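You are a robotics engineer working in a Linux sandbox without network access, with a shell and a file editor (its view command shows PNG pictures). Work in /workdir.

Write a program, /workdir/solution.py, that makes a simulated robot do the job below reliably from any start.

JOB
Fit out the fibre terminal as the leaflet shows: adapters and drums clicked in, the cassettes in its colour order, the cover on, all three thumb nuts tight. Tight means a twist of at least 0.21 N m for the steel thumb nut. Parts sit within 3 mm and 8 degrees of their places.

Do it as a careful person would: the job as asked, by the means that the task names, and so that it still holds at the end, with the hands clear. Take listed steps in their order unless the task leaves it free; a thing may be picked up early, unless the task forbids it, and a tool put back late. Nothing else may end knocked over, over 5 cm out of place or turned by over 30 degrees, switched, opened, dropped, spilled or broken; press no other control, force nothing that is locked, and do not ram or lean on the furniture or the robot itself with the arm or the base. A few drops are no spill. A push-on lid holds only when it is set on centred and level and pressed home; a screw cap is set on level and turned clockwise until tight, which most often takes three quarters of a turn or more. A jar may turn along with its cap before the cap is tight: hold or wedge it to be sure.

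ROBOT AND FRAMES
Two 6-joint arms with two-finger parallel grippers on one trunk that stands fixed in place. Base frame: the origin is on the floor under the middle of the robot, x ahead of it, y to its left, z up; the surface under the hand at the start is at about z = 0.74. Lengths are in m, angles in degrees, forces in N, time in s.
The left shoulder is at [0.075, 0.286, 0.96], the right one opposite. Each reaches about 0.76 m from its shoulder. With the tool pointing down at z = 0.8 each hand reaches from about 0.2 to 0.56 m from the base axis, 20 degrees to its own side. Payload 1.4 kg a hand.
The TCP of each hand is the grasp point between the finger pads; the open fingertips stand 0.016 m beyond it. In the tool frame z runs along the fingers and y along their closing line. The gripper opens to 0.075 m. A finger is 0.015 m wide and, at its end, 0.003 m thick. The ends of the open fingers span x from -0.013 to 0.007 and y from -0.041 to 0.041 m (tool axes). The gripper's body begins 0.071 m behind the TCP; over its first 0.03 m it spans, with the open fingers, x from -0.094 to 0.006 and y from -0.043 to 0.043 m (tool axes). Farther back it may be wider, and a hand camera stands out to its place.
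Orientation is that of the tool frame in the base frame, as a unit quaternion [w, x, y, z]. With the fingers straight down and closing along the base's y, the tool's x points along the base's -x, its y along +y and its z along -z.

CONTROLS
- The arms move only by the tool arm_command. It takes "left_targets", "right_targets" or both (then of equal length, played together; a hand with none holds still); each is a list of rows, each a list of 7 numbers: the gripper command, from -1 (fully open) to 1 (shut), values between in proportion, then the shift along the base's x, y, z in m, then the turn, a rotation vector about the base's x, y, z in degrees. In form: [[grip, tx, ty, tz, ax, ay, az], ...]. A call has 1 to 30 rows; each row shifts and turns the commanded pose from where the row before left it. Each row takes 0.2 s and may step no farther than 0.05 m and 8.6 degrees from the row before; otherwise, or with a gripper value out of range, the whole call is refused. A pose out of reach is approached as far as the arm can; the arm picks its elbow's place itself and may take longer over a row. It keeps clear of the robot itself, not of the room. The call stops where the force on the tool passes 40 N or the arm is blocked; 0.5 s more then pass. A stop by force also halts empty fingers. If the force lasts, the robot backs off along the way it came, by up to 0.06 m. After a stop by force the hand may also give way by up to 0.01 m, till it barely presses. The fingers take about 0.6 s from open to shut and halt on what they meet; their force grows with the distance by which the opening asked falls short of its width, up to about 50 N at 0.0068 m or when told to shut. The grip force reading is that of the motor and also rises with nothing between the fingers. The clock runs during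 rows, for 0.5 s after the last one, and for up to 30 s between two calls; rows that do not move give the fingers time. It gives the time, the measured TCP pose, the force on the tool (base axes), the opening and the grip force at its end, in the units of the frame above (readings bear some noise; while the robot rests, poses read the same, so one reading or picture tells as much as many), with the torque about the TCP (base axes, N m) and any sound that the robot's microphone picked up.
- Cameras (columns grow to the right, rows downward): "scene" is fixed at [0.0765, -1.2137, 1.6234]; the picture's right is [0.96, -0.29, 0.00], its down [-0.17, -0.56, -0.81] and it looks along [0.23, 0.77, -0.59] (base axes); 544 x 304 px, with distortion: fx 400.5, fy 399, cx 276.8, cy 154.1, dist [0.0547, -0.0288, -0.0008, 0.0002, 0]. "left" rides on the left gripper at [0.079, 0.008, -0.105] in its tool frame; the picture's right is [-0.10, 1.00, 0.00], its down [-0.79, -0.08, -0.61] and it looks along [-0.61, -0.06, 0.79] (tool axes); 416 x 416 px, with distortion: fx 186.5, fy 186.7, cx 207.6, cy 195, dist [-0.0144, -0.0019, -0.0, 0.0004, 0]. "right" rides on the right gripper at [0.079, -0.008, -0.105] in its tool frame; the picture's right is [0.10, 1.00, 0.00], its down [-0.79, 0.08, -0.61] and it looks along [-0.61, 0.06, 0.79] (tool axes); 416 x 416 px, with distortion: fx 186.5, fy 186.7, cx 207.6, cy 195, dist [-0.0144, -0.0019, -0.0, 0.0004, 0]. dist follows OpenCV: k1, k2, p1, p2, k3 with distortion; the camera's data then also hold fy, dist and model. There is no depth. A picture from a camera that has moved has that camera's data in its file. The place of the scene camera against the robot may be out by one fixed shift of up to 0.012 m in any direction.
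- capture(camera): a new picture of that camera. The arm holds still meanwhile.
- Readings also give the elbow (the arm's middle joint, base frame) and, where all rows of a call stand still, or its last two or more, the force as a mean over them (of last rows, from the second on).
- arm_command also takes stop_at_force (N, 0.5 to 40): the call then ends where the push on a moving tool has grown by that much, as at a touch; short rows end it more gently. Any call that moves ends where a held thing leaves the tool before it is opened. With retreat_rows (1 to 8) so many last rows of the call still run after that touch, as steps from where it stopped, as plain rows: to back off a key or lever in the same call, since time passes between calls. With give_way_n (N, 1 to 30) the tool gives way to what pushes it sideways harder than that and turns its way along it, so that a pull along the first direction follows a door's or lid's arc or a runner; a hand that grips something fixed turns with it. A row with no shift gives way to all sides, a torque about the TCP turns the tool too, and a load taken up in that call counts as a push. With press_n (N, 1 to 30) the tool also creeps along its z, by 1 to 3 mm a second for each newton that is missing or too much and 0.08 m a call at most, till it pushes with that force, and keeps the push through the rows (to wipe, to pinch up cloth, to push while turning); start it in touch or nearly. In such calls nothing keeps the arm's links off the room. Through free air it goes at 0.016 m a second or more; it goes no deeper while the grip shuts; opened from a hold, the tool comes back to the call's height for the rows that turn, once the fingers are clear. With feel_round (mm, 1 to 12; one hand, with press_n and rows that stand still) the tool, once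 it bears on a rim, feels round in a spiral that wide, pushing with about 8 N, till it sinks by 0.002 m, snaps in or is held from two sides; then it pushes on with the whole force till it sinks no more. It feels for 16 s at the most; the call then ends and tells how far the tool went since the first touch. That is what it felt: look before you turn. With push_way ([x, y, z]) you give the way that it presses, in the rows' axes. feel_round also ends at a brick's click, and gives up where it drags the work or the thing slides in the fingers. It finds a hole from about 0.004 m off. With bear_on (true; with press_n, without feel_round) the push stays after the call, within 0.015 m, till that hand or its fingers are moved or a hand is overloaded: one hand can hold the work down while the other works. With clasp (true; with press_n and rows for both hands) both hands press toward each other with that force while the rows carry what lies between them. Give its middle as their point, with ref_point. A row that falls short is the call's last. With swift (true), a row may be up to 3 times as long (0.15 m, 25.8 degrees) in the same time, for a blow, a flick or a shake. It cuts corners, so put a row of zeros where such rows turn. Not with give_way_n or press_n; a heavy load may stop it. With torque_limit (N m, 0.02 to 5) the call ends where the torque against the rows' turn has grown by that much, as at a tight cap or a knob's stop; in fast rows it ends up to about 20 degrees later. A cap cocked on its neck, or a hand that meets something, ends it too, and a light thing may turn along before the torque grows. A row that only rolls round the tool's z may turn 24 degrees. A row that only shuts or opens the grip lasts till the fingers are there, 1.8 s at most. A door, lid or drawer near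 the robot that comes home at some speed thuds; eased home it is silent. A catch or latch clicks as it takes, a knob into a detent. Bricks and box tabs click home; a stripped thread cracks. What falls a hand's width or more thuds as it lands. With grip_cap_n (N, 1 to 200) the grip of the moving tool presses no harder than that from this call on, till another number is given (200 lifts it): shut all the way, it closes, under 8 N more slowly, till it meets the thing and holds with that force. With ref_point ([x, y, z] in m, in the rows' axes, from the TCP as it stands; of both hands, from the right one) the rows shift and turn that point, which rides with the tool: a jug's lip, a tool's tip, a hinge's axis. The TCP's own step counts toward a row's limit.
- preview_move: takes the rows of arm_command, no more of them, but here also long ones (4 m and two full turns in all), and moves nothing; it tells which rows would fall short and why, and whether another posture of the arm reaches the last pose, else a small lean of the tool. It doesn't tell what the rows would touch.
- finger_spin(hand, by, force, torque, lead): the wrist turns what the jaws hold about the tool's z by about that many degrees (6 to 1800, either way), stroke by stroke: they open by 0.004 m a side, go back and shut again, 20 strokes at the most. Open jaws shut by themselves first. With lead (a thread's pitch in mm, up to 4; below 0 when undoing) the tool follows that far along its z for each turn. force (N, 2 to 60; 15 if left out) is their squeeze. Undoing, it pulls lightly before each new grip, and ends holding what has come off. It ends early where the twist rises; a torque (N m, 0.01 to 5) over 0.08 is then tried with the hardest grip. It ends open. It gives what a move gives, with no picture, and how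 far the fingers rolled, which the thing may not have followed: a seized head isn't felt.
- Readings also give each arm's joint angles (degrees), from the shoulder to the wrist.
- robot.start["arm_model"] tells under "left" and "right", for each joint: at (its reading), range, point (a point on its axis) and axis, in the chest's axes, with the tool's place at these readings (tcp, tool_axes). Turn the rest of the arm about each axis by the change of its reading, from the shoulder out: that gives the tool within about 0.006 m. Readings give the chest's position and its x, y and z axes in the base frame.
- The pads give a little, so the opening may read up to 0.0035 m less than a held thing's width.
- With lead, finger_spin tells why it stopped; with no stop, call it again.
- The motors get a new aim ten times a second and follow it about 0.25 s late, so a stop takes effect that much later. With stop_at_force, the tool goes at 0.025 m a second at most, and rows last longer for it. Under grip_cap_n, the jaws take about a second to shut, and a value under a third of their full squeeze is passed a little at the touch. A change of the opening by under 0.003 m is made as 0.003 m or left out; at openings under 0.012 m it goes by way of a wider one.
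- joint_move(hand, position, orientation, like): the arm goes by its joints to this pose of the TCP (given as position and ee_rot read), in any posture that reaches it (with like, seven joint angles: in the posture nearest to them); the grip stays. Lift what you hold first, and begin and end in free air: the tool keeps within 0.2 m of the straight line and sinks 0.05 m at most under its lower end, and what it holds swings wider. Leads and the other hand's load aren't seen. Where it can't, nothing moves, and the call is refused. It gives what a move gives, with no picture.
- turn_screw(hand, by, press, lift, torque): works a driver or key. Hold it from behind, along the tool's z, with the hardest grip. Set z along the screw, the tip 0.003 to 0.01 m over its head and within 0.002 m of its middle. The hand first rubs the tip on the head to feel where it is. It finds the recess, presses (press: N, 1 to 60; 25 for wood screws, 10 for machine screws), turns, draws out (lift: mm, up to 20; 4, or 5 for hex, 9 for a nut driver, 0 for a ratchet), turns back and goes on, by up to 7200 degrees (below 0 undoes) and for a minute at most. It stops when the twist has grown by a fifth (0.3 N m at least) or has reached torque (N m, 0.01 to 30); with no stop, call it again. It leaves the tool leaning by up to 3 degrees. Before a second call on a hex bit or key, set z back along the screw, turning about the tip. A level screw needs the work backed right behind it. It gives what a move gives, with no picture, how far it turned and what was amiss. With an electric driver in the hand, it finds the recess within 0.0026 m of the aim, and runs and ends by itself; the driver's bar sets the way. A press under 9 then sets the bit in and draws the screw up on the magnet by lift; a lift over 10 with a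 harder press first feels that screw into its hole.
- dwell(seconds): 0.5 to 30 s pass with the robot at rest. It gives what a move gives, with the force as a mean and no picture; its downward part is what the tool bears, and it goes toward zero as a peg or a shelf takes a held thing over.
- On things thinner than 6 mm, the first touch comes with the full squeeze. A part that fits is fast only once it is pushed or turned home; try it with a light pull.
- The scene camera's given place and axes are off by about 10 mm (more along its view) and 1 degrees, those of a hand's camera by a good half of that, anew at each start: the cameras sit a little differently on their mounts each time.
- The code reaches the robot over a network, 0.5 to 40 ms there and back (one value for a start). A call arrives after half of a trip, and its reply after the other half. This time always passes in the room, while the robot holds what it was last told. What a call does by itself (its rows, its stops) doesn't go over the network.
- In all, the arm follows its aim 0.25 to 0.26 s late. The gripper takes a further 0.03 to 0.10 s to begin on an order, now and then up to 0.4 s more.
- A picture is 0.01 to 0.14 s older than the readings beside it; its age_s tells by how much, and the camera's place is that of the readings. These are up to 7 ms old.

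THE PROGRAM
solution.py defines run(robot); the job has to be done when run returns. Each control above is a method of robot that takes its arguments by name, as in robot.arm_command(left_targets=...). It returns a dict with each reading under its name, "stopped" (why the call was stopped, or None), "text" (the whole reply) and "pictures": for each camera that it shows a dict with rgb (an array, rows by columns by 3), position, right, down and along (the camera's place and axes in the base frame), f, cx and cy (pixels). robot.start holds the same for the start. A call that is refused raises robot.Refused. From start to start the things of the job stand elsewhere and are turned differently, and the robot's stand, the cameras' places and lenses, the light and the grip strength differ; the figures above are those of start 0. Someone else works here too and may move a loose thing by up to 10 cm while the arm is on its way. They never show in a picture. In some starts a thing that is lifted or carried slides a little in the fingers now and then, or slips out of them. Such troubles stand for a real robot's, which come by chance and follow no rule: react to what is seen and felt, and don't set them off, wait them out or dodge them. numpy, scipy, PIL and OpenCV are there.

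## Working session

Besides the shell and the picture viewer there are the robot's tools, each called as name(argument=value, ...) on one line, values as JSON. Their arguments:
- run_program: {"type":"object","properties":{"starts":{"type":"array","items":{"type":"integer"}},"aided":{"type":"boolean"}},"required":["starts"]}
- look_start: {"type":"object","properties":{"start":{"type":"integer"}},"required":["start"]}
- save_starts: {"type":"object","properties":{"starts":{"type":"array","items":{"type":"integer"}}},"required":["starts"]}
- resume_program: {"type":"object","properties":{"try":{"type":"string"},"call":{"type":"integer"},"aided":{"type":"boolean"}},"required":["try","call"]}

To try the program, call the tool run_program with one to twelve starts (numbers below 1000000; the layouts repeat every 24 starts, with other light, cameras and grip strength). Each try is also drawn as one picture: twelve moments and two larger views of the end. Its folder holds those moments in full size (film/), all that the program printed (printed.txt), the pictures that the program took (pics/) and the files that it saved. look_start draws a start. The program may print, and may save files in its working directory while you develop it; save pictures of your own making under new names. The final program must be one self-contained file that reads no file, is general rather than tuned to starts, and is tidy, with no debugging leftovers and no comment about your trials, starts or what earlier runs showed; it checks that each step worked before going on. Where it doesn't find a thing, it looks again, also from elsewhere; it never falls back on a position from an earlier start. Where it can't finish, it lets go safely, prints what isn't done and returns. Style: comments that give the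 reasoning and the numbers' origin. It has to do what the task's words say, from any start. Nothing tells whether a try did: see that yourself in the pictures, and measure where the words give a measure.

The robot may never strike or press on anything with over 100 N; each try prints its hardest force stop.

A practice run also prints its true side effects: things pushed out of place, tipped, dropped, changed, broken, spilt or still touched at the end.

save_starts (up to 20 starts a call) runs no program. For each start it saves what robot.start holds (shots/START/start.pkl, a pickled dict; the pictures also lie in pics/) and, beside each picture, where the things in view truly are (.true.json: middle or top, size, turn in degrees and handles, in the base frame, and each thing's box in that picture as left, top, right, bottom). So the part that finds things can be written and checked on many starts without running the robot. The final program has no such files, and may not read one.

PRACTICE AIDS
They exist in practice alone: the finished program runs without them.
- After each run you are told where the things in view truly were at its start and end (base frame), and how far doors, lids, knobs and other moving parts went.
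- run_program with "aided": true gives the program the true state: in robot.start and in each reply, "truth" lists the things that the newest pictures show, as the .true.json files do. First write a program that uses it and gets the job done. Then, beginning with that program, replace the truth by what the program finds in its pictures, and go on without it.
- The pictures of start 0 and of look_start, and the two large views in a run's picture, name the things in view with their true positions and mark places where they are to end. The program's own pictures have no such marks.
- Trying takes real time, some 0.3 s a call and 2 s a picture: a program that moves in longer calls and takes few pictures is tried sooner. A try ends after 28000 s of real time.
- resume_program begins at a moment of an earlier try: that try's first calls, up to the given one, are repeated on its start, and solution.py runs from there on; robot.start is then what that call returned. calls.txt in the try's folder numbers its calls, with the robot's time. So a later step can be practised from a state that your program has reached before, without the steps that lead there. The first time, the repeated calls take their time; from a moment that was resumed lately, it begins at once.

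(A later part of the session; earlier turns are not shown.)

run_program(starts=[144,147,148,152,149,158,159,162,168,171,172,163], aided=true)

```text
start 144: the program ran to its end; ended at 506 s after 381 calls; force stops 0; side effects: none; picture: runs/018_start144/film.png
truly, at the start (base frame, m): terminal housing middle [0.488, -0.126, 0.777], turned -92.0 degrees; splitter cartridge middle [0.274, 0.298, 0.746], turned -131.0 degrees; blue splice cassette middle [0.378, 0.112, 0.744], turned -78.0 degrees; orange splice cassette middle [0.603, 0.083, 0.744], turned -146.0 degrees; green splice cassette middle [0.406, 0.239, 0.744], turned -73.0 degrees; brown splice cassette middle [0.537, 0.223, 0.744], turned -63.0 degrees; desiccant capsule middle [0.259, -0.522, 0.755], turned -138.0 degrees; cable grommet middle [0.296, -0.338, 0.751], turned 178.0 degrees; cable grommet middle [0.354, -0.348, 0.751], turned 82.0 degrees; cable grommet middle [0.271, -0.285, 0.751], turned -99.0 degrees; clear cover middle [0.511, -0.419, 0.768], turned -94.0 degrees; single adapter middle [0.295, 0.033, 0.753], turned -90.0 degrees; twin adapter middle [0.294, 0.134, 0.753], turned -102.0 degrees; twin adapter middle [0.295, 0.078, 0.753], turned -90.0 degrees; twin adapter middle [0.295, -0.008, 0.753], turned -90.0 degrees; twin adapter middle [0.327, -0.141, 0.745], turned -104.0 degrees
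truly, at the end (base frame, m): terminal housing middle [0.487, -0.128, 0.777], turned -92.0 degrees; splitter cartridge middle [0.532, -0.192, 0.756], turned -92.0 degrees; blue splice cassette middle [0.378, 0.112, 0.744], turned -78.0 degrees; orange splice cassette middle [0.603, 0.083, 0.744], turned -146.0 degrees; green splice cassette middle [0.406, 0.239, 0.744], turned -73.0 degrees; brown splice cassette middle [0.537, 0.223, 0.744], turned -63.0 degrees; desiccant capsule middle [0.259, -0.522, 0.755], turned -138.0 degrees; cable grommet middle [0.296, -0.338, 0.751], turned 178.0 degrees; cable grommet middle [0.354, -0.348, 0.751], turned 82.0 degrees; cable grommet middle [0.271, -0.285, 0.751], turned -99.0 degrees; clear cover middle [0.511, -0.419, 0.768], turned -94.0 degrees; single adapter middle [0.435, -0.05, 0.763], turned -92.0 degrees; twin adapter middle [0.434, -0.081, 0.763], turned -92.0 degrees; twin adapter middle [0.433, -0.119, 0.763], turned -92.0 degrees; twin adapter middle [0.431, -0.157, 0.763], turned -92.0 degrees; twin adapter middle [0.43, -0.195, 0.763], turned -93.0 degrees
[]

start 147: the program ran to its end; ended at 537 s after 376 calls; force stops 0; side effects: none; picture: runs/018_start147/film.png
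truly, at the start (base frame, m): terminal housing middle [0.512, -0.018, 0.777], turned -86.0 degrees; splitter cartridge middle [0.424, 0.214, 0.746], turned 100.0 degrees; blue splice cassette middle [0.704, 0.18, 0.744], turned 94.0 degrees; orange splice cassette middle [0.618, 0.199, 0.744], turned 74.0 degrees; green splice cassette middle [0.518, 0.259, 0.744], turned -89.0 degrees; brown splice cassette middle [0.717, 0.404, 0.744], turned 58.0 degrees; desiccant capsule middle [0.5, -0.503, 0.755], turned -166.0 degrees; cable grommet middle [0.323, -0.388, 0.751], turned 11.0 degrees; cable grommet middle [0.35, -0.502, 0.751], turned -155.0 degrees; cable grommet middle [0.342, -0.34, 0.751], turned -130.0 degrees; clear cover middle [0.498, -0.307, 0.768], turned -89.0 degrees; single adapter middle [0.345, 0.133, 0.753], turned -90.0 degrees; twin adapter middle [0.337, 0.275, 0.749], turned -66.0 degrees; twin adapter middle [0.344, 0.185, 0.753], turned -100.0 degrees; twin adapter middle [0.345, 0.092, 0.753], turned -90.0 degrees; twin adapter middle [0.345, 0.041, 0.753], turned -90.0 degrees
truly, at the end (base frame, m): terminal housing middle [0.508, -0.015, 0.777], turned -87.0 degrees; splitter cartridge middle [0.558, -0.074, 0.756], turned -87.0 degrees; blue splice cassette middle [0.704, 0.18, 0.744], turned 94.0 degrees; orange splice cassette middle [0.618, 0.199, 0.744], turned 74.0 degrees; green splice cassette middle [0.518, 0.259, 0.744], turned -89.0 degrees; brown splice cassette middle [0.717, 0.404, 0.744], turned 58.0 degrees; desiccant capsule middle [0.5, -0.503, 0.755], turned -166.0 degrees; cable grommet middle [0.323, -0.388, 0.751], turned 11.0 degrees; cable grommet middle [0.35, -0.502, 0.751], turned -155.0 degrees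; cable grommet middle [0.342, -0.34, 0.751], turned -130.0 degrees; clear cover middle [0.498, -0.307, 0.768], turned -89.0 degrees; single adapter middle [0.449, 0.058, 0.763], turned -87.0 degrees; twin adapter middle [0.457, -0.087, 0.763], turned -87.0 degrees; twin adapter middle [0.455, -0.049, 0.763], turned -87.0 degrees; twin adapter middle [0.453, -0.011, 0.763], turned -87.0 degrees; twin adapter middle [0.451, 0.027, 0.763], turned -87.0 degrees
[]

start 148: the program ran to its end; ended at 567 s after 400 calls; force stops 0; side effects: none; picture: runs/018_start148/film.png
truly, at the start (base frame, m): terminal housing middle [0.529, -0.012, 0.777], turned -90.0 degrees; splitter cartridge middle [0.513, 0.28, 0.746], turned -53.0 degrees; blue splice cassette middle [0.372, 0.399, 0.744], turned 12.0 degrees; orange splice cassette middle [0.61, 0.215, 0.744], turned -82.0 degrees; green splice cassette middle [0.502, 0.185, 0.744], turned 178.0 degrees; brown splice cassette middle [0.646, 0.503, 0.744], turned 174.0 degrees; desiccant capsule middle [0.383, -0.309, 0.755], turned 19.0 degrees; cable grommet middle [0.326, -0.153, 0.751], turned -5.0 degrees; cable grommet middle [0.338, -0.195, 0.751], turned 39.0 degrees; cable grommet middle [0.398, -0.432, 0.751], turned -83.0 degrees; clear cover middle [0.586, -0.362, 0.768], turned 85.0 degrees; single adapter middle [0.341, 0.189, 0.753], turned -87.0 degrees; twin adapter middle [0.335, 0.322, 0.749], turned -76.0 degrees; twin adapter middle [0.413, 0.289, 0.745], turned -96.0 degrees; twin adapter middle [0.4, 0.223, 0.745], turned -94.0 degrees; twin adapter middle [0.348, 0.116, 0.753], turned -82.0 degrees
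truly, at the end (base frame, m): terminal housing middle [0.528, -0.018, 0.777], turned -100.0 degrees; splitter cartridge middle [0.564, -0.088, 0.756], turned -100.0 degrees; blue splice cassette middle [0.372, 0.399, 0.744], turned 12.0 degrees; orange splice cassette middle [0.61, 0.215, 0.744], turned -82.0 degrees; green splice cassette middle [0.502, 0.185, 0.744], turned 178.0 degrees; brown splice cassette middle [0.646, 0.503, 0.744], turned 174.0 degrees; cable grommet middle [0.326, -0.153, 0.751], turned -5.0 degrees; cable grommet middle [0.338, -0.195, 0.751], turned 39.0 degrees; clear cover middle [0.586, -0.362, 0.768], turned 85.0 degrees; single adapter middle [0.487, 0.066, 0.763], turned -100.0 degrees; twin adapter middle [0.475, -0.003, 0.763], turned -100.0 degrees; twin adapter middle [0.462, -0.078, 0.763], turned 81.0 degrees; twin adapter middle [0.469, -0.04, 0.763], turned -99.0 degrees; twin adapter middle [0.481, 0.035, 0.763], turned -100.0 degrees; slack drum middle [0.566, 0.376, 0.751], turned -8.0 degrees; slack drum middle [0.534, 0.447, 0.751], turned 0.0 degrees
[]

start 152: the program ran to its end; ended at 454 s after 325 calls; force stops 0; side effects: none; picture: runs/018_start152/film.png
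truly, at the start (base frame, m): terminal housing middle [0.505, 0.035, 0.777], turned -90.0 degrees; splitter cartridge middle [0.375, 0.363, 0.746], turned 65.0 degrees; blue splice cassette middle [0.402, 0.516, 0.744], turned 93.0 degrees; orange splice cassette middle [0.572, 0.304, 0.744], turned -36.0 degrees; green splice cassette middle [0.429, 0.24, 0.744], turned 108.0 degrees; brown splice cassette middle [0.643, 0.513, 0.744], turned -161.0 degrees; desiccant capsule middle [0.36, -0.451, 0.755], turned 73.0 degrees; cable grommet middle [0.643, -0.138, 0.751], turned -138.0 degrees; cable grommet middle [0.303, -0.072, 0.751], turned -80.0 degrees; cable grommet middle [0.341, -0.322, 0.751], turned -13.0 degrees; clear cover middle [0.526, -0.331, 0.768], turned 1.0 degrees; single adapter middle [0.345, 0.183, 0.753], turned -90.0 degrees; twin adapter middle [0.345, 0.279, 0.753], turned -90.0 degrees; twin adapter middle [0.345, 0.228, 0.753], turned -90.0 degrees; twin adapter middle [0.345, 0.142, 0.753], turned -90.0 degrees; twin adapter middle [0.352, 0.041, 0.745], turned -83.0 degrees
truly, at the end (base frame, m): terminal housing middle [0.473, 0.034, 0.777], turned -90.0 degrees; splitter cartridge middle [0.52, -0.028, 0.756], turned -90.0 degrees; blue splice cassette middle [0.402, 0.516, 0.744], turned 93.0 degrees; orange splice cassette middle [0.572, 0.304, 0.744], turned -36.0 degrees; green splice cassette middle [0.429, 0.24, 0.744], turned 108.0 degrees; desiccant capsule middle [0.36, -0.451, 0.755], turned 73.0 degrees; cable grommet middle [0.643, -0.138, 0.751], turned -138.0 degrees; cable grommet middle [0.303, -0.072, 0.751], turned -80.0 degrees; cable grommet middle [0.341, -0.322, 0.751], turned -13.0 degrees; clear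 cover middle [0.526, -0.331, 0.768], turned 1.0 degrees; single adapter middle [0.418, 0.11, 0.763], turned -90.0 degrees; twin adapter middle [0.418, -0.036, 0.763], turned -90.0 degrees; twin adapter middle [0.418, 0.002, 0.763], turned -90.0 degrees; twin adapter middle [0.418, 0.04, 0.763], turned -90.0 degrees; twin adapter middle [0.418, 0.078, 0.763], turned -90.0 degrees; slack drum middle [0.533, 0.444, 0.751], turned -92.0 degrees
[]

start 149: the program ran to its end; ended at 566 s after 440 calls; force stops 0; side effects: none; picture: runs/018_start149/film.png
truly, at the start (base frame, m): terminal housing middle [0.523, -0.073, 0.777], turned -93.0 degrees; splitter cartridge middle [0.442, 0.158, 0.746], turned -119.0 degrees; blue splice cassette middle [0.512, 0.448, 0.744], turned -103.0 degrees; orange splice cassette middle [0.609, 0.201, 0.744], turned -98.0 degrees; green splice cassette middle [0.53, 0.16, 0.744], turned -91.0 degrees; brown splice cassette middle [0.734, 0.305, 0.744], turned -58.0 degrees; desiccant capsule middle [0.37, -0.353, 0.755], turned 146.0 degrees; cable grommet middle [0.482, -0.286, 0.751], turned -4.0 degrees; cable grommet middle [0.318, -0.292, 0.751], turned -12.0 degrees; cable grommet middle [0.363, -0.534, 0.751], turned 72.0 degrees; clear cover middle [0.561, -0.481, 0.768], turned 163.0 degrees; single adapter middle [0.345, 0.083, 0.753], turned -90.0 degrees; twin adapter middle [0.346, 0.186, 0.753], turned -93.0 degrees; twin adapter middle [0.345, 0.128, 0.753], turned -90.0 degrees; twin adapter middle [0.345, 0.042, 0.753], turned -90.0 degrees; twin adapter middle [0.341, -0.117, 0.745], turned -118.0 degrees
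truly, at the end (base frame, m): terminal housing middle [0.511, -0.076, 0.777], turned -93.0 degrees; splitter cartridge middle [0.442, 0.158, 0.746], turned -119.0 degrees; blue splice cassette middle [0.512, 0.448, 0.744], turned -103.0 degrees; orange splice cassette middle [0.609, 0.201, 0.744], turned -98.0 degrees; green splice cassette middle [0.53, 0.16, 0.744], turned -91.0 degrees; brown splice cassette middle [0.734, 0.305, 0.744], turned -58.0 degrees; desiccant capsule middle [0.508, -0.078, 0.76], turned 120.0 degrees; cable grommet middle [0.411, -0.002, 0.763], turned 88.0 degrees; cable grommet middle [0.408, -0.071, 0.763], turned 88.0 degrees; cable grommet middle [0.405, -0.141, 0.763], turned -92.0 degrees; clear cover middle [0.561, -0.481, 0.768], turned 163.0 degrees; single adapter middle [0.345, 0.083, 0.753], turned -90.0 degrees; twin adapter middle [0.345, 0.042, 0.753], turned -90.0 degrees; twin adapter middle [0.341, -0.117, 0.745], turned -118.0 degrees; slack drum middle [0.506, -0.014, 0.755], turned -165.0 degrees; slack drum middle [0.5, -0.138, 0.755], turned 46.0 degrees
[]

start 158: the program ran to its end; ended at 637 s after 494 calls; force stops 0; side effects: none; picture: runs/018_start158/film.png
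truly, at the start (base frame, m): terminal housing middle [0.524, 0.015, 0.777], turned -84.0 degrees; splitter cartridge middle [0.483, 0.343, 0.746], turned 84.0 degrees; blue splice cassette middle [0.622, 0.451, 0.744], turned 16.0 degrees; orange splice cassette middle [0.61, 0.217, 0.744], turned 0.0 degrees; green splice cassette middle [0.467, 0.233, 0.744], turned 172.0 degrees; brown splice cassette middle [0.775, 0.329, 0.744], turned 89.0 degrees; desiccant capsule middle [0.346, -0.234, 0.755], turned -97.0 degrees; cable grommet middle [0.301, -0.165, 0.751], turned -7.0 degrees; cable grommet middle [0.647, -0.156, 0.751], turned -166.0 degrees; cable grommet middle [0.363, -0.329, 0.751], turned 78.0 degrees; clear cover middle [0.539, -0.408, 0.768], turned 78.0 degrees; single adapter middle [0.342, 0.134, 0.753], turned -90.0 degrees; twin adapter middle [0.338, 0.232, 0.753], turned -88.0 degrees; twin adapter middle [0.345, 0.178, 0.753], turned -90.0 degrees; twin adapter middle [0.345, 0.092, 0.753], turned -90.0 degrees; twin adapter middle [0.358, -0.045, 0.745], turned -117.0 degrees
truly, at the end (base frame, m): terminal housing middle [0.509, 0.004, 0.777], turned -82.0 degrees; splitter cartridge middle [0.483, 0.343, 0.746], turned 84.0 degrees; blue splice cassette middle [0.622, 0.451, 0.744], turned 16.0 degrees; orange splice cassette middle [0.61, 0.217, 0.744], turned 0.0 degrees; green splice cassette middle [0.467, 0.233, 0.744], turned 172.0 degrees; brown splice cassette middle [0.775, 0.329, 0.744], turned 89.0 degrees; desiccant capsule middle [0.504, 0.008, 0.76], turned -113.0 degrees; cable grommet middle [0.301, -0.165, 0.751], turned -7.0 degrees; cable grommet middle [0.647, -0.156, 0.751], turned -166.0 degrees; cable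 grommet middle [0.363, -0.329, 0.751], turned 78.0 degrees; clear cover middle [0.539, -0.408, 0.768], turned 78.0 degrees; single adapter middle [0.342, 0.134, 0.753], turned -90.0 degrees; twin adapter middle [0.338, 0.232, 0.753], turned -88.0 degrees; twin adapter middle [0.345, 0.178, 0.753], turned -90.0 degrees; twin adapter middle [0.345, 0.092, 0.753], turned -90.0 degrees; twin adapter middle [0.358, -0.045, 0.745], turned -117.0 degrees
['capsule', 'grommet 1', 'grommet 2', 'grommet 3']

start 159: the program ran to its end; ended at 690 s after 621 calls; force stops 0; side effects: none; picture: runs/018_start159/film.png
truly, at the start (base frame, m): terminal housing middle [0.553, -0.064, 0.777], turned -98.0 degrees; splitter cartridge middle [0.316, 0.261, 0.746], turned -175.0 degrees; blue splice cassette middle [0.582, 0.319, 0.744], turned -109.0 degrees; orange splice cassette middle [0.444, 0.239, 0.744], turned 75.0 degrees; green splice cassette middle [0.566, 0.161, 0.744], turned -96.0 degrees; brown splice cassette middle [0.745, 0.198, 0.744], turned 154.0 degrees; desiccant capsule middle [0.308, -0.406, 0.755], turned -137.0 degrees; cable grommet middle [0.383, -0.137, 0.751], turned 20.0 degrees; cable grommet middle [0.358, -0.42, 0.751], turned 26.0 degrees; cable grommet middle [0.387, -0.507, 0.751], turned -15.0 degrees; clear cover middle [0.553, -0.413, 0.768], turned 82.0 degrees; single adapter middle [0.337, 0.086, 0.753], turned -90.0 degrees; twin adapter middle [0.407, 0.126, 0.745], turned -87.0 degrees; twin adapter middle [0.344, 0.142, 0.753], turned -93.0 degrees; twin adapter middle [0.361, -0.077, 0.745], turned -63.0 degrees; twin adapter middle [0.346, 0.008, 0.753], turned -99.0 degrees
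truly, at the end (base frame, m): terminal housing middle [0.543, -0.069, 0.777], turned -97.0 degrees; splitter cartridge middle [0.316, 0.261, 0.746], turned -175.0 degrees; blue splice cassette middle [0.582, 0.319, 0.744], turned -109.0 degrees; orange splice cassette middle [0.444, 0.239, 0.744], turned 75.0 degrees; green splice cassette middle [0.566, 0.161, 0.744], turned -96.0 degrees; brown splice cassette middle [0.745, 0.198, 0.744], turned 154.0 degrees; desiccant capsule middle [0.297, -0.139, 0.755], turned -94.0 degrees; cable grommet middle [0.383, -0.137, 0.751], turned 20.0 degrees; clear cover middle [0.553, -0.413, 0.768], turned 82.0 degrees; single adapter middle [0.337, 0.086, 0.753], turned -90.0 degrees; twin adapter middle [0.361, -0.077, 0.745], turned -63.0 degrees; twin adapter middle [0.346, 0.008, 0.753], turned -99.0 degrees; slack drum middle [0.418, 0.345, 0.751], turned -157.0 degrees; slack drum middle [0.459, 0.406, 0.751], turned -145.0 degrees; steel thumb nut middle [0.355, -0.314, 0.747], turned -165.0 degrees; steel thumb nut middle [0.29, -0.231, 0.747], turned 73.0 degrees
['capsule', 'left drum', 'right drum', 'grommet 1', 'grommet 2', 'grommet 3']

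start 162: the program ran to its end; ended at 653 s after 495 calls; force stops 0; side effects: none; picture: runs/018_start162/film.png
truly, at the start (base frame, m): terminal housing middle [0.455, -0.113, 0.777], turned -92.0 degrees; splitter cartridge middle [0.475, 0.079, 0.746], turned 89.0 degrees; blue splice cassette middle [0.481, 0.344, 0.744], turned -146.0 degrees; orange splice cassette middle [0.564, 0.12, 0.744], turned -86.0 degrees; green splice cassette middle [0.337, 0.289, 0.744], turned 41.0 degrees; brown splice cassette middle [0.666, 0.355, 0.744], turned 107.0 degrees; desiccant capsule middle [0.289, -0.601, 0.755], turned 73.0 degrees; cable grommet middle [0.317, -0.528, 0.751], turned 67.0 degrees; cable grommet middle [0.436, -0.272, 0.751], turned 176.0 degrees; cable grommet middle [0.308, -0.459, 0.751], turned 52.0 degrees; clear cover middle [0.493, -0.489, 0.768], turned -2.0 degrees; single adapter middle [0.298, 0.065, 0.753], turned -91.0 degrees; twin adapter middle [0.286, 0.17, 0.75], turned -83.0 degrees; twin adapter middle [0.385, 0.073, 0.745], turned -83.0 degrees; twin adapter middle [0.295, -0.008, 0.753], turned -90.0 degrees; twin adapter middle [0.299, -0.072, 0.753], turned -90.0 degrees
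truly, at the end (base frame, m): terminal housing middle [0.449, -0.113, 0.777], turned -90.0 degrees; splitter cartridge middle [0.475, 0.079, 0.746], turned 89.0 degrees; blue splice cassette middle [0.481, 0.344, 0.744], turned -146.0 degrees; orange splice cassette middle [0.564, 0.12, 0.744], turned -86.0 degrees; green splice cassette middle [0.337, 0.289, 0.744], turned 41.0 degrees; brown splice cassette middle [0.666, 0.355, 0.744], turned 107.0 degrees; desiccant capsule middle [0.451, -0.085, 0.755], turned -76.0 degrees; cable grommet middle [0.362, -0.148, 0.755], turned -79.0 degrees; cable grommet middle [0.346, -0.043, 0.763], turned -90.0 degrees; cable grommet middle [0.346, -0.113, 0.763], turned -90.0 degrees; clear cover middle [0.493, -0.489, 0.768], turned -2.0 degrees; single adapter middle [0.298, 0.065, 0.753], turned -91.0 degrees; twin adapter middle [0.286, 0.17, 0.75], turned -83.0 degrees; twin adapter middle [0.385, 0.073, 0.745], turned -83.0 degrees; twin adapter middle [0.295, -0.008, 0.753], turned -90.0 degrees; twin adapter middle [0.299, -0.072, 0.753], turned -90.0 degrees
['grommet 3']

start 168: the program ran to its end; ended at 673 s after 379 calls; force stops 0; side effects: none; picture: runs/018_start168/film.png
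truly, at the start (base frame, m): terminal housing middle [0.488, -0.126, 0.777], turned -92.0 degrees; splitter cartridge middle [0.274, 0.298, 0.746], turned -131.0 degrees; blue splice cassette middle [0.378, 0.112, 0.744], turned -78.0 degrees; orange splice cassette middle [0.603, 0.083, 0.744], turned -146.0 degrees; green splice cassette middle [0.406, 0.239, 0.744], turned -73.0 degrees; brown splice cassette middle [0.537, 0.223, 0.744], turned -63.0 degrees; desiccant capsule middle [0.259, -0.522, 0.755], turned -138.0 degrees; cable grommet middle [0.296, -0.338, 0.751], turned 178.0 degrees; cable grommet middle [0.354, -0.348, 0.751], turned 82.0 degrees; cable grommet middle [0.271, -0.285, 0.751], turned -99.0 degrees; clear cover middle [0.511, -0.419, 0.768], turned -94.0 degrees; single adapter middle [0.295, 0.033, 0.753], turned -90.0 degrees; twin adapter middle [0.294, 0.134, 0.753], turned -102.0 degrees; twin adapter middle [0.295, 0.078, 0.753], turned -90.0 degrees; twin adapter middle [0.295, -0.008, 0.753], turned -90.0 degrees; twin adapter middle [0.327, -0.141, 0.745], turned -104.0 degrees
truly, at the end (base frame, m): terminal housing middle [0.485, -0.113, 0.777], turned -94.0 degrees; blue splice cassette middle [0.378, 0.112, 0.744], turned -78.0 degrees; orange splice cassette middle [0.603, 0.083, 0.744], turned -146.0 degrees; desiccant capsule middle [0.259, -0.522, 0.755], turned -138.0 degrees; cable grommet middle [0.296, -0.338, 0.751], turned 178.0 degrees; cable grommet middle [0.354, -0.348, 0.751], turned 82.0 degrees; cable grommet middle [0.271, -0.285, 0.751], turned -99.0 degrees; clear cover middle [0.486, -0.113, 0.802], turned -93.0 degrees; single adapter middle [0.295, 0.033, 0.753], turned -90.0 degrees;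 twin adapter middle [0.294, 0.134, 0.753], turned -102.0 degrees; twin adapter middle [0.295, 0.078, 0.753], turned -90.0 degrees; twin adapter middle [0.295, -0.008, 0.753], turned -90.0 degrees; twin adapter middle [0.327, -0.141, 0.745], turned -104.0 degrees; slack drum middle [0.554, 0.377, 0.751], turned 179.0 degrees; steel thumb nut middle [0.492, 0.0, 0.82], turned -20.0 degrees; steel thumb nut middle [0.331, -0.24, 0.747], turned 171.0 degrees
['left cover nut']

start 171: the program ran to its end; ended at 621 s after 362 calls; force stops 0; side effects: none; picture: runs/018_start171/film.png
truly, at the start (base frame, m): terminal housing middle [0.512, -0.018, 0.777], turned -86.0 degrees; splitter cartridge middle [0.424, 0.214, 0.746], turned 100.0 degrees; blue splice cassette middle [0.704, 0.18, 0.744], turned 94.0 degrees; orange splice cassette middle [0.618, 0.199, 0.744], turned 74.0 degrees; green splice cassette middle [0.518, 0.259, 0.744], turned -89.0 degrees; brown splice cassette middle [0.717, 0.404, 0.744], turned 58.0 degrees; desiccant capsule middle [0.5, -0.503, 0.755], turned -166.0 degrees; cable grommet middle [0.323, -0.388, 0.751], turned 11.0 degrees; cable grommet middle [0.35, -0.502, 0.751], turned -155.0 degrees; cable grommet middle [0.342, -0.34, 0.751], turned -130.0 degrees; clear cover middle [0.498, -0.307, 0.768], turned -89.0 degrees; single adapter middle [0.345, 0.133, 0.753], turned -90.0 degrees; twin adapter middle [0.337, 0.275, 0.749], turned -66.0 degrees; twin adapter middle [0.344, 0.185, 0.753], turned -100.0 degrees; twin adapter middle [0.345, 0.092, 0.753], turned -90.0 degrees; twin adapter middle [0.345, 0.041, 0.753], turned -90.0 degrees
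truly, at the end (base frame, m): terminal housing middle [0.464, -0.004, 0.777], turned -112.0 degrees; splitter cartridge middle [0.424, 0.214, 0.746], turned 100.0 degrees; blue splice cassette middle [0.704, 0.18, 0.744], turned 94.0 degrees; orange splice cassette middle [0.618, 0.199, 0.744], turned 74.0 degrees; green splice cassette middle [0.518, 0.259, 0.744], turned -89.0 degrees; brown splice cassette middle [0.717, 0.404, 0.744], turned 58.0 degrees; desiccant capsule middle [0.5, -0.503, 0.755], turned -166.0 degrees; cable grommet middle [0.323, -0.388, 0.751], turned 11.0 degrees; cable grommet middle [0.35, -0.502, 0.751], turned -155.0 degrees; cable grommet middle [0.342, -0.34, 0.751], turned -130.0 degrees; clear cover middle [0.465, -0.004, 0.802], turned 68.0 degrees; single adapter middle [0.345, 0.133, 0.753], turned -90.0 degrees; twin adapter middle [0.337, 0.275, 0.749], turned -66.0 degrees; twin adapter middle [0.344, 0.185, 0.753], turned -100.0 degrees; twin adapter middle [0.345, 0.092, 0.753], turned -90.0 degrees; twin adapter middle [0.345, 0.041, 0.753], turned -90.0 degrees
['left cover nut', 'right cover nut']

start 172: the program ran to its end; ended at 630 s after 353 calls; force stops 0; side effects: none; picture: runs/018_start172/film.png
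truly, at the start (base frame, m): terminal housing middle [0.529, -0.012, 0.777], turned -90.0 degrees; splitter cartridge middle [0.513, 0.28, 0.746], turned -53.0 degrees; blue splice cassette middle [0.372, 0.399, 0.744], turned 12.0 degrees; orange splice cassette middle [0.61, 0.215, 0.744], turned -82.0 degrees; green splice cassette middle [0.502, 0.185, 0.744], turned 178.0 degrees; brown splice cassette middle [0.646, 0.503, 0.744], turned 174.0 degrees; desiccant capsule middle [0.383, -0.309, 0.755], turned 19.0 degrees; cable grommet middle [0.326, -0.153, 0.751], turned -5.0 degrees; cable grommet middle [0.338, -0.195, 0.751], turned 39.0 degrees; cable grommet middle [0.398, -0.432, 0.751], turned -83.0 degrees; clear cover middle [0.586, -0.362, 0.768], turned 85.0 degrees; single adapter middle [0.341, 0.189, 0.753], turned -87.0 degrees; twin adapter middle [0.335, 0.322, 0.749], turned -76.0 degrees; twin adapter middle [0.413, 0.289, 0.745], turned -96.0 degrees; twin adapter middle [0.4, 0.223, 0.745], turned -94.0 degrees; twin adapter middle [0.348, 0.116, 0.753], turned -82.0 degrees
truly, at the end (base frame, m): terminal housing middle [0.528, -0.012, 0.777], turned -89.0 degrees; splitter cartridge middle [0.513, 0.28, 0.746], turned -53.0 degrees; blue splice cassette middle [0.372, 0.399, 0.744], turned 12.0 degrees; orange splice cassette middle [0.61, 0.215, 0.744], turned -82.0 degrees; green splice cassette middle [0.502, 0.185, 0.744], turned 178.0 degrees; brown splice cassette middle [0.646, 0.503, 0.744], turned 174.0 degrees; desiccant capsule middle [0.383, -0.309, 0.755], turned 19.0 degrees; cable grommet middle [0.326, -0.153, 0.751], turned -5.0 degrees; cable grommet middle [0.338, -0.195, 0.751], turned 39.0 degrees; cable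 grommet middle [0.398, -0.432, 0.751], turned -83.0 degrees; clear cover middle [0.529, -0.011, 0.802], turned -90.0 degrees; single adapter middle [0.341, 0.189, 0.753], turned -87.0 degrees; twin adapter middle [0.335, 0.322, 0.749], turned -76.0 degrees; twin adapter middle [0.413, 0.289, 0.745], turned -96.0 degrees; twin adapter middle [0.4, 0.223, 0.745], turned -94.0 degrees; twin adapter middle [0.348, 0.116, 0.753], turned -82.0 degrees
['right cover nut']

start 163: the program ran to its end; ended at 621 s after 362 calls; force stops 0; side effects: none; picture: runs/018_start163/film.png
truly, at the start (base frame, m): terminal housing middle [0.525, 0.045, 0.777], turned -89.0 degrees; splitter cartridge middle [0.423, 0.239, 0.746], turned 114.0 degrees; blue splice cassette middle [0.521, 0.457, 0.744], turned 72.0 degrees; orange splice cassette middle [0.615, 0.249, 0.744], turned -98.0 degrees; green splice cassette middle [0.52, 0.274, 0.744], turned -87.0 degrees; brown splice cassette middle [0.765, 0.438, 0.744], turned -168.0 degrees; desiccant capsule middle [0.379, -0.391, 0.755], turned -14.0 degrees; cable grommet middle [0.315, -0.319, 0.751], turned -93.0 degrees; cable grommet middle [0.332, -0.365, 0.751], turned 162.0 degrees; cable grommet middle [0.51, -0.46, 0.751], turned 34.0 degrees; clear cover middle [0.555, -0.26, 0.768], turned -92.0 degrees; single adapter middle [0.345, 0.183, 0.753], turned -90.0 degrees; twin adapter middle [0.335, 0.33, 0.745], turned -76.0 degrees; twin adapter middle [0.345, 0.235, 0.753], turned -92.0 degrees; twin adapter middle [0.345, 0.142, 0.753], turned -90.0 degrees; twin adapter middle [0.343, 0.079, 0.753], turned -93.0 degrees
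truly, at the end (base frame, m): terminal housing middle [0.494, 0.042, 0.777], turned -101.0 degrees; splitter cartridge middle [0.423, 0.239, 0.746], turned 114.0 degrees; blue splice cassette middle [0.521, 0.457, 0.744], turned 72.0 degrees; orange splice cassette middle [0.615, 0.249, 0.744], turned -98.0 degrees; green splice cassette middle [0.52, 0.274, 0.744], turned -87.0 degrees; brown splice cassette middle [0.765, 0.438, 0.744], turned -168.0 degrees; desiccant capsule middle [0.379, -0.391, 0.755], turned -14.0 degrees; cable grommet middle [0.315, -0.319, 0.751], turned -93.0 degrees; cable grommet middle [0.332, -0.365, 0.751], turned 162.0 degrees; cable grommet middle [0.51, -0.46, 0.751], turned 34.0 degrees; clear cover middle [0.495, 0.043, 0.803], turned -101.0 degrees; single adapter middle [0.345, 0.183, 0.753], turned -90.0 degrees; twin adapter middle [0.335, 0.33, 0.745], turned -76.0 degrees; twin adapter middle [0.345, 0.235, 0.753], turned -92.0 degrees; twin adapter middle [0.345, 0.142, 0.753], turned -90.0 degrees; twin adapter middle [0.343, 0.079, 0.753], turned -93.0 degrees
['left cover nut', 'right cover nut']
```

```bash
cd /workdir; cat > dev/sm <<'E'
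#!/bin/bash
# sm RUNDIR... : the plan and the troubles
for d in "$@"; do echo "== $d"; grep -E "PLAN|TROUBLE|HEARD|CRASH|Error|INSPECT|TEST|cannot" /workdir/runs/$d/log.txt | sed -E 's/ +/ /g; s/\[ /[/g; s/ \]/]/g' | cut -c1-${W:-130}; done
E
chmod +x dev/sm; for s in 144 147 148 152; do dev/sm 018_start$s | grep -v "INSPECT" | grep -v "PLAN fit"; grep -c wiggled runs/018_start$s/log.txt;  grep -c landed runs/018_start$s/log.txt; grep "push.*snap" runs/018_start$s/log.txt | awk '{printf "%s ", $5}'; echo; done; dev/sm 018_start149 018_start158
```

```text
== 018_start144
[424s c320 p76] PLAN stage splitter left -8 [259 307 50 0 0] -> [468 75 45 0 0] 10.91
3
6
21 21 21 21 21 
== 018_start147
[393s c268 p61] TROUBLE the left arm: it did not get to its place
[453s c316 p70] PLAN stage splitter left 8 [411 215 -80 0 0] -> [388 175 90 0 0] 12.32
3
6
21 26 26 26 21 
== 018_start148
[462s c321 p71] PLAN place [522 -15 -89 0 0] -> [522 -15 -99 0 0] 29.83 all 7000
[462s c321 p71] PLAN slide left 16 2 2
[480s c339 p74] PLAN stage splitter left 8 [502 283 -54 0 0] -> [394 175 -90 0 0] 11.78
13
9
30 21 26 21 26 
== 018_start152
[377s c270 p63] PLAN place [496 38 -90 0 0] -> [464 38 -90 0 0] 35.98 all 7000
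[377s c270 p63] PLAN slide right 16 3 3
2
6
15 21 21 26 30 
== 018_start149
[118s c88 p27] PLAN fit capsule right 8 0.04 1.47
[245s c168 p44] TROUBLE the capsule does not enter its guides
[259s c179 p46] PLAN fit capsule right 8 0.1 1.63
[313s c226 p55] INSPECT capsule [-0. 0. -2. -0.5 -0.8 0.] 0.38
[313s c226 p55] PLAN fit left drum left 22 1.4 1.79
[356s c265 p62] INSPECT left drum [-0. -0.1 0.1 -0. -0.3 0.] 0.92
[356s c265 p62] PLAN fit right drum left 35 2.72 4.07
[398s c302 p69] INSPECT right drum [-0.1 -0.1 1.5 0.1 -0.2 0.] 0.87
[425s c324 p72] INSPECT right drum [-0. -0.1 -0.4 0. 0.2 -0.] 0.87
[425s c324 p72] PLAN fit grommet 1 right 8 0.05 0.37
[469s c363 p80] INSPECT grommet 1 [-0.1 -0.1 -0.7 0.1 0.1 0.2] 0.98
[469s c363 p80] PLAN fit grommet 2 right 8 0.47 0.43
[516s c402 p88] INSPECT grommet 2 [-0. -0.1 -0.5 0. 0.4 0.1] 0.95
[516s c402 p88] PLAN fit grommet 3 right 8 0.55 0.5
[566s c440 p96] INSPECT grommet 3 [-0. -0.1 -0.3 -0. 0.4 -0.] 0.87
== 018_start158
[128s c91 p27] PLAN fit left drum left 16 0.83 1.03
[201s c132 p35] INSPECT left drum [-0. -0.1 0.1 -0. -0.4 0.] 0.81
[201s c132 p35] PLAN fit capsule right 22 1.96 1.42
[279s c192 p47] TROUBLE the right arm: stopped in row 8 (right hand): the held thing left the tool; the commanded pose is now the 
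[279s c192 p47] TROUBLE the capsule has left the fingers
[342s c241 p62] PLAN fit right drum left 28 2.49 3.37
[385s c279 p69] INSPECT right drum [0.1 -0.1 0.1 0.3 -0.4 0.] 0.77
[385s c279 p69] TROUBLE the capsule is not to be seen
[431s c319 p81] TROUBLE the capsule is not to be seen
[473s c356 p93] PLAN fit capsule left 28 4.78 2.32
[490s c372 p95] TROUBLE the capsule was not gripped properly
[504s c381 p98] TROUBLE the capsule is not to be seen
[545s c419 p110] TROUBLE the capsule is not to be seen
[590s c456 p122] TROUBLE the capsule is not to be seen
[637s c494 p134] TROUBLE the capsule is not to be seen
```

```bash
cd /workdir; dev/sm 018_start159 018_start162 018_start168 018_start171 018_start172 018_start163; sed -E 's/ +/ /g; s/\[ /[/g; s/ \]/]/g' runs/018_start149/log.txt | awk -F'[][ s]' '$2>=118 && $2<=200' | cut -c1-150
```

```text
== 018_start159
[125s c90 p27] PLAN fit capsule right 16 1.74 1.15
[222s c154 p41] TROUBLE the capsule does not enter its guides
[233s c164 p43] PLAN fit capsule right 16 0.98 1.23
[297s c229 p58] TROUBLE the capsule does not enter its guides
[310s c240 p60] PLAN fit capsule right 16 2.18 1.66
[384s c311 p75] TROUBLE the capsule does not enter its guides
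[396s c322 p77] PLAN fit capsule right 16 1.61 1.27
[455s c383 p91] TROUBLE the capsule does not enter its guides
[468s c395 p93] PLAN fit capsule right 16 1.38 1.58
[529s c458 p107] TROUBLE the capsule does not enter its guides
[541s c469 p109] PLAN fit capsule right 16 0.99 1.67
[601s c533 p123] TROUBLE the capsule does not enter its guides
[615s c544 p125] PLAN fit capsule right 16 1.95 0.9
[677s c610 p139] TROUBLE the capsule does not enter its guides
== 018_start162
[125s c92 p27] PLAN fit capsule right 8 0.06 0.02
[194s c130 p34] INSPECT capsule [0. 0. 5.6 -0.2 0.1 -0.] 0.28
[210s c144 p37] INSPECT capsule [0.1 -0. 1.2 0.1 0.5 0.] 0.32
[222s c158 p40] INSPECT capsule [-0. 0. 5.7 -0.4 -0.3 0.] 0.41
[237s c175 p43] INSPECT capsule [-0. 0. 4.7 -0.2 -0.1 0.] 0.26
[250s c189 p46] INSPECT capsule [0. 0. 0.9 -0.3 0.3 0.] 0.43
[250s c189 p46] PLAN fit left drum left 16 0.81 0.95
[315s c240 p56] INSPECT left drum [-0. -0.2 0.3 0.1 -0.5 0.] 0.82
[315s c240 p56] PLAN fit right drum left 35 4.48 2.74
[321s c244 p57] TROUBLE the drum cannot be taken as planned
[321s c244 p57] PLAN stage drum left 42 [691 207 0 0 0] -> [268 -150 -135 0 0] 12.63
[353s c273 p62] PLAN fit right drum right 8 0.64 0.43
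[397s c309 p69] INSPECT right drum [0. 0.1 -0.5 -0.3 -0.2 -0.] 0.81
[397s c309 p69] PLAN fit grommet 1 right 8 0.05 0.37
[441s c348 p77] INSPECT grommet 1 [-0. -0.1 -0.8 -0.8 0.2 -0.] 0.98
[441s c348 p77] PLAN fit grommet 2 right 8 0.53 0.45
[473s c367 p80] HEARD heard: thud
[473s c367 p80] TROUBLE the right arm: stopped in row 3 (right hand): the held thing left the tool; the commanded pose is now the 
[473s c367 p80] TROUBLE the grommet has left the fingers
[531s c415 p95] PLAN fit grommet 2 right 8 1.78 1.25
[588s c454 p103] INSPECT grommet 2 [-0. -0.2 -1.1 -0.5 0.1 0.3] 0.96
[588s c454 p103] TROUBLE the grommet is not to be seen
[635s c491 p115] PLAN stage grommet right 8 [300 101 18 0 0] -> [443 -300 -90 0 0] 7.58
[653s c495 p116] TROUBLE the grommet cannot be taken as planned
== 018_start168
[121s c89 p27] PLAN fit cover right 8 2.93 0.53
[176s c106 p30] TROUBLE the right arm: stopped in row 3 (right hand): the held thing left the tool; the commanded pose is now the 
[176s c106 p30] TROUBLE the cover has left the fingers
[182s c111 p31] PLAN fit cover right 8 3.84 1.44
[223s c146 p38] INSPECT cover [0.3 0. -0. 0. 0.1 -0.] 0.9
[223s c146 p38] PLAN fit right cover nut right 8 0.0 2.44
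[340s c226 p52] TROUBLE the housing is not where it was
[597s c316 p65] TEST right cover nut True
[616s c337 p67] INSPECT right cover nut [-0.2 -0. -1.4 -0.9 -1.5 -0.] 0.86
[621s c341 p68] PLAN fit left cover nut left 16 0.87 5.92
== 018_start171
[194s c126 p39] PLAN fit cover right 22 4.49 3.12
[255s c168 p47] INSPECT cover [0.2 -0.1 0.3 -0.2 -0. 0.] 0.8
[255s c168 p47] PLAN fit left cover nut left 8 0.03 2.81
[549s c300 p68] TEST left cover nut True
[578s c332 p70] TROUBLE the housing is not where it was
[584s c335 p71] TROUBLE the housing is not where it was
[588s c338 p72] TROUBLE the housing is not where it was
[592s c341 p73] TROUBLE the housing is not where it was
[596s c344 p74] TROUBLE the housing is not where it was
[600s c347 p75] TROUBLE the housing is not where it was
[604s c350 p76] TROUBLE the housing is not where it was
[609s c353 p77] TROUBLE the housing is not where it was
[613s c356 p78] TROUBLE the housing is not where it was
[617s c359 p79] TROUBLE the housing is not where it was
[620s c362 p80] TROUBLE the housing is not where it was
== 018_start172
[197s c127 p39] PLAN stage cover right 0 [577 -362 86 0 0] -> [544 -375 90 0 0] 13.64
[234s c156 p44] PLAN fit cover right 35 5.82 3.76
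[292s c197 p52] INSPECT cover [-0.1 0.1 0. 0.1 -0.1 -0.1] 0.82
[292s c197 p52] PLAN fit left cover nut left 16 1.11 3.67
[611s c332 p73] TEST left cover nut True
[630s c353 p75] INSPECT left cover nut [0. 0.2 -0.8 -0.3 -0.2 -0.] 0.84
== 018_start163
[121s c88 p27] PLAN place [519 40 -89 0 0] -> [503 20 -89 0 0] 26.61 all 7000
[121s c88 p27] PLAN slide right 16 2 2
[171s c105 p30] PLAN fit cover right 35 5.85 3.19
[218s c145 p38] INSPECT cover [-0.1 0.1 -0.1 0.1 -0.1 -0.1] 0.89
[218s c145 p38] PLAN fit left cover nut left 8 0.03 2.45
[274s c183 p45] TROUBLE the housing is not where it was
[278s c186 p46] TROUBLE the housing is not where it was
[419s c240 p54] TEST left cover nut False
[421s c243 p55] INSPECT left cover nut [0.4 -0. 5.9 -0.4 2.5 -0.] 0.75
[485s c269 p59] TEST left cover nut False
[487s c272 p60] INSPECT left cover nut [0.3 -0.2 -0.4 0.7 0.9 -0.] 0.8
[548s c297 p64] TEST left cover nut True
[577s c329 p66] TROUBLE the housing is not where it was
[583s c332 p67] TROUBLE the housing is not where it was
[588s c335 p68] TROUBLE the housing is not where it was
[591s c338 p69] TROUBLE the housing is not where it was
[595s c341 p70] TROUBLE the housing is not where it was
[598s c344 p71] TROUBLE the housing is not where it was
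[602s c347 p72] TROUBLE the housing is not where it was
[606s c350 p73] TROUBLE the housing is not where it was
[610s c353 p74] TROUBLE the housing is not where it was
[614s c356 p75] TROUBLE the housing is not where it was
[618s c359 p76] TROUBLE the housing is not where it was
[621s c362 p77] TROUBLE the housing is not where it was
[118s c88 p27] table [264 -659 904 535] strip [336 88 90 0 0] leaflet [783 -20 -98 0 0]
[118s c88 p27] stock cover 0.87 0.98 [557 -479 -17 0 0]
[118s c88 p27] stock splitter 0.94 0.91 [435 161 61 0 0]
[118s c88 p27] stock blue cassette 0.87 0.9 [501 450 76 0 0]
[118s c88 p27] stock orange cassette 0.75 0.92 [600 203 82 0 0]
[118s c88 p27] stock green cassette 0.86 0.86 [522 162 -91 0 0]
[118s c88 p27] stock brown cassette 0.81 0.83 [723 307 -59 0 0]
[118s c88 p27] stock green adapter 0.86 0.97 [337 189 -93 8 0]
[118s c88 p27] stock green adapter 0.84 0.89 [333 -115 63 0 0]
[118s c88 p27] stock green adapter 0.83 0.97 [337 131 -90 8 0]
[118s c88 p27] stock green adapter 0.85 1.01 [336 45 -90 8 0]
[118s c88 p27] stock blue adapter 0.84 0.98 [337 86 -90 8 0]
[118s c88 p27] stock drum 0.96 0.97 [526 280 0 0 0]
[118s c88 p27] stock drum 0.92 0.93 [399 301 0 0 0]
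[118s c88 p27] stock capsule 0.9 0.56 [361 -355 0 0 0]
[118s c88 p27] stock capsule 0.61 0.63 [564 216 0 0 0]
[118s c88 p27] stock capsule 0.37 0.48 [572 143 0 0 0]
[118s c88 p27] stock grommet 0.96 0.84 [474 -286 -4 0 0]
[118s c88 p27] stock grommet 0.91 0.99 [309 -293 -12 0 0]
[118s c88 p27] stock grommet 0.8 0.92 [359 -535 73 0 0]
[118s c88 p27] stock thumb nut 0.93 0.86 [335 -404 0 0 0]
[118s c88 p27] stock thumb nut 0.9 0.97 [297 -486 0 0 0]
[118s c88 p27] stock thumb nut 0.8 0.87 [328 -180 0 0 0]
[118s c88 p27] PLAN fit capsule right 8 0.04 1.47
[154s c92 p28] refind capsule [1. 1.7 0. 0. 0. 0.] 0.7
[157s c96 p29] refind capsule [0.2 0.6 0. 0. 0. 0.] 0.69
[163s c101 p29] took capsule error -1.11 21.1 [-0.7 0. 0.5 0. -0.3 0.]
[165s c104 p30] grip 21.1 [1. -0. -0. -0. 1. -0.] 0.9 free [5.4 0.1 -7.1 -0.1 4.7 0.] 0.99
[172s c107 p31] grip 21.1 [-0. -0. -0. -0. 0.1 -0.] 0.66 free [4.1 0.2 -6.3 -0.1 3.3 0.] 0.92
[172s c107 p31] housing [-1. -0.8 0.1 -0.3 0.3 0.4] 0.88
[176s c112 p32] grip 20.9 [-0.2 -0. 0. -0. 0.3 -0.] 0.89 free [-0.7 -0.1 0.5 -0. 0.1 -0.] 0.93
[176s c112 p32] housing [0.8 -0.4 0.2 -0.1 -0. -0.1] 0.87
[179s c114 p32] landed [0.8 0.6 2.8 0.4 -0.1 0.] depth 5.9
[180s c116 p33] grip 20.9 [0.6 0.1 -0. -0. -0.7 0.] 0.93 free [-5.9 -0.1 3.8 -0. 2.4 0.] 0.93
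[180s c116 p33] housing [0.4 0.5 -0.6 -0. 0. -0.1] 0.89
[180s c116 p33] rested [2.3 0.8 3.1 0.5 -0.8 0.1]
[184s c117 p33] wiggled [0.4 -4.4 2.4 -0.7 -0.1 -0.]
[184s c119 p34] grip 20.9 [-0.5 0. 0. -0. 0.6 0.] 0.89 free [-0.6 0. 0. -0. 0.7 -0.] 0.91
[184s c119 p34] housing [-0.5 -0.6 -0.3 -0. -0.1 0.] 0.89
[184s c119 p34] inside [-0.7 -4.4 2.9 -0.8 0.6 -0.]
[188s c123 p35] grip 20.9 [-0.2 0. 0. 0. 0.2 0.] 0.96 free [-0.4 0.1 0.3 0. 0.2 -0.] 0.96
[188s c123 p35] housing [0.6 0.3 0.8 0.1 -0. -0.] 0.87
[191s c126 p35] landed [0.8 2.8 2.9 0.6 -0.1 0.1] depth 5.9
[192s c128 p36] grip 20.9 [0.5 0.1 0. -0. -0.6 -0.] 0.88 free [0.8 0.1 -0.3 0. -0.7 -0.] 0.88
[192s c128 p36] housing [0.3 0.2 -0.5 -0.1 0.1 0.] 0.87
[192s c128 p36] rested [1.6 3. 3.2 0.6 -0.7 0.1]
[196s c129 p36] wiggled [-0.6 0.7 2.7 0. 0. -0.2]
[199s c130 p36] wiggled [-0.8 -2.3 2.5 -0.8 0.2 0.2]
```

```bash
cd /workdir/dev; export OMP_NUM_THREADS=1 OPENBLAS_NUM_THREADS=1; cat rv.py | head -40; python rv.py 018_start149 31 32 33 34 55 62 k=5 crop=420 n=3 raw=1 2>&1 | tail -3
```

```text
"""run viewer: python rv.py 010_start8 18 19 ... [k=3] [crop=420] [raw=1]"""
from lib import *; from u import *; from ba2 import overlay
import sys,glob
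KINDS={k.name:k for k in [HOUSING,STRIP,Kind('closed',1,CLOSED)]+KINDS}
class FA:
    def __init__(s,m): s.name=m['arm']; s.shoulder=SHOULDERS[s.name]; s.q=m['q']; s.opening=m['opening']; s.mount=m['mount']; s.offsets=m['offsets']
    def true_pose(s,q): return forward(s.shoulder,q+s.offsets)[0]
_c={}
def meta(run):
    if run not in _c: _c[run]=(pickle.load(open(f'/workdir/runs/{run}/meta.pkl','rb')),sorted((f for f in glob.glob(f'/workdir/runs/{run}/pics/*t.png') if not os.path.basename(f).startswith('000_')),key=lambda f:int(os.path.basename(f).split('_')[0])))
    return _c[run]
def shot(run,i):
    M,F=meta(run); m=M[i]; pass
    s=Shot(dict(rgb=cv2.imread(F[i])[...,::-1],f=m['focal'][0],fy=m['focal'][1],cx=m['centre'][0],cy=m['centre'][1],dist=m['lens']),FA(m))
    s.arm.table_colour=m.get("table",np.log(TABLE_COLOUR)); s.fits=[(n,s.pose@T,sh,tag) for n,T,sh,tag in m['fits']]; s.run,s.i=run,i; return s
def view(s,k=3,crop=420,raw=0,only=None):
    fits=[f for f in s.fits if f[0] in KINDS and (only is None or only in f[0])]; fits.sort(key=lambda f:f[0] in('housing','closed'))
    im=overlay(s,[(KINDS[n].shape,T) for n,T,*_ in fits],k,crop if crop<416*k else None,rad=0 if raw else .7)
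    cv2.putText(im,f'{s.i} '+' '.join(f'{f[3]}:{f[2]:.2f}' for f in fits[:3]),(3,14),0,.45,(255,255,0),1,cv2.LINE_AA); return im
if __name__=='__main__':
    o=dict(a.split('=') for a in sys.argv if '=' in a); o={k:int(v) for k,v in o.items()}; n=o.pop('n',4); ims=[]
    for a in sys.argv[1:]:
        if '_' in a: run=a
        elif '=' not in a: ims.append(view(shot(run,int(a)),**o))
    save('a',grid(ims,n))
```

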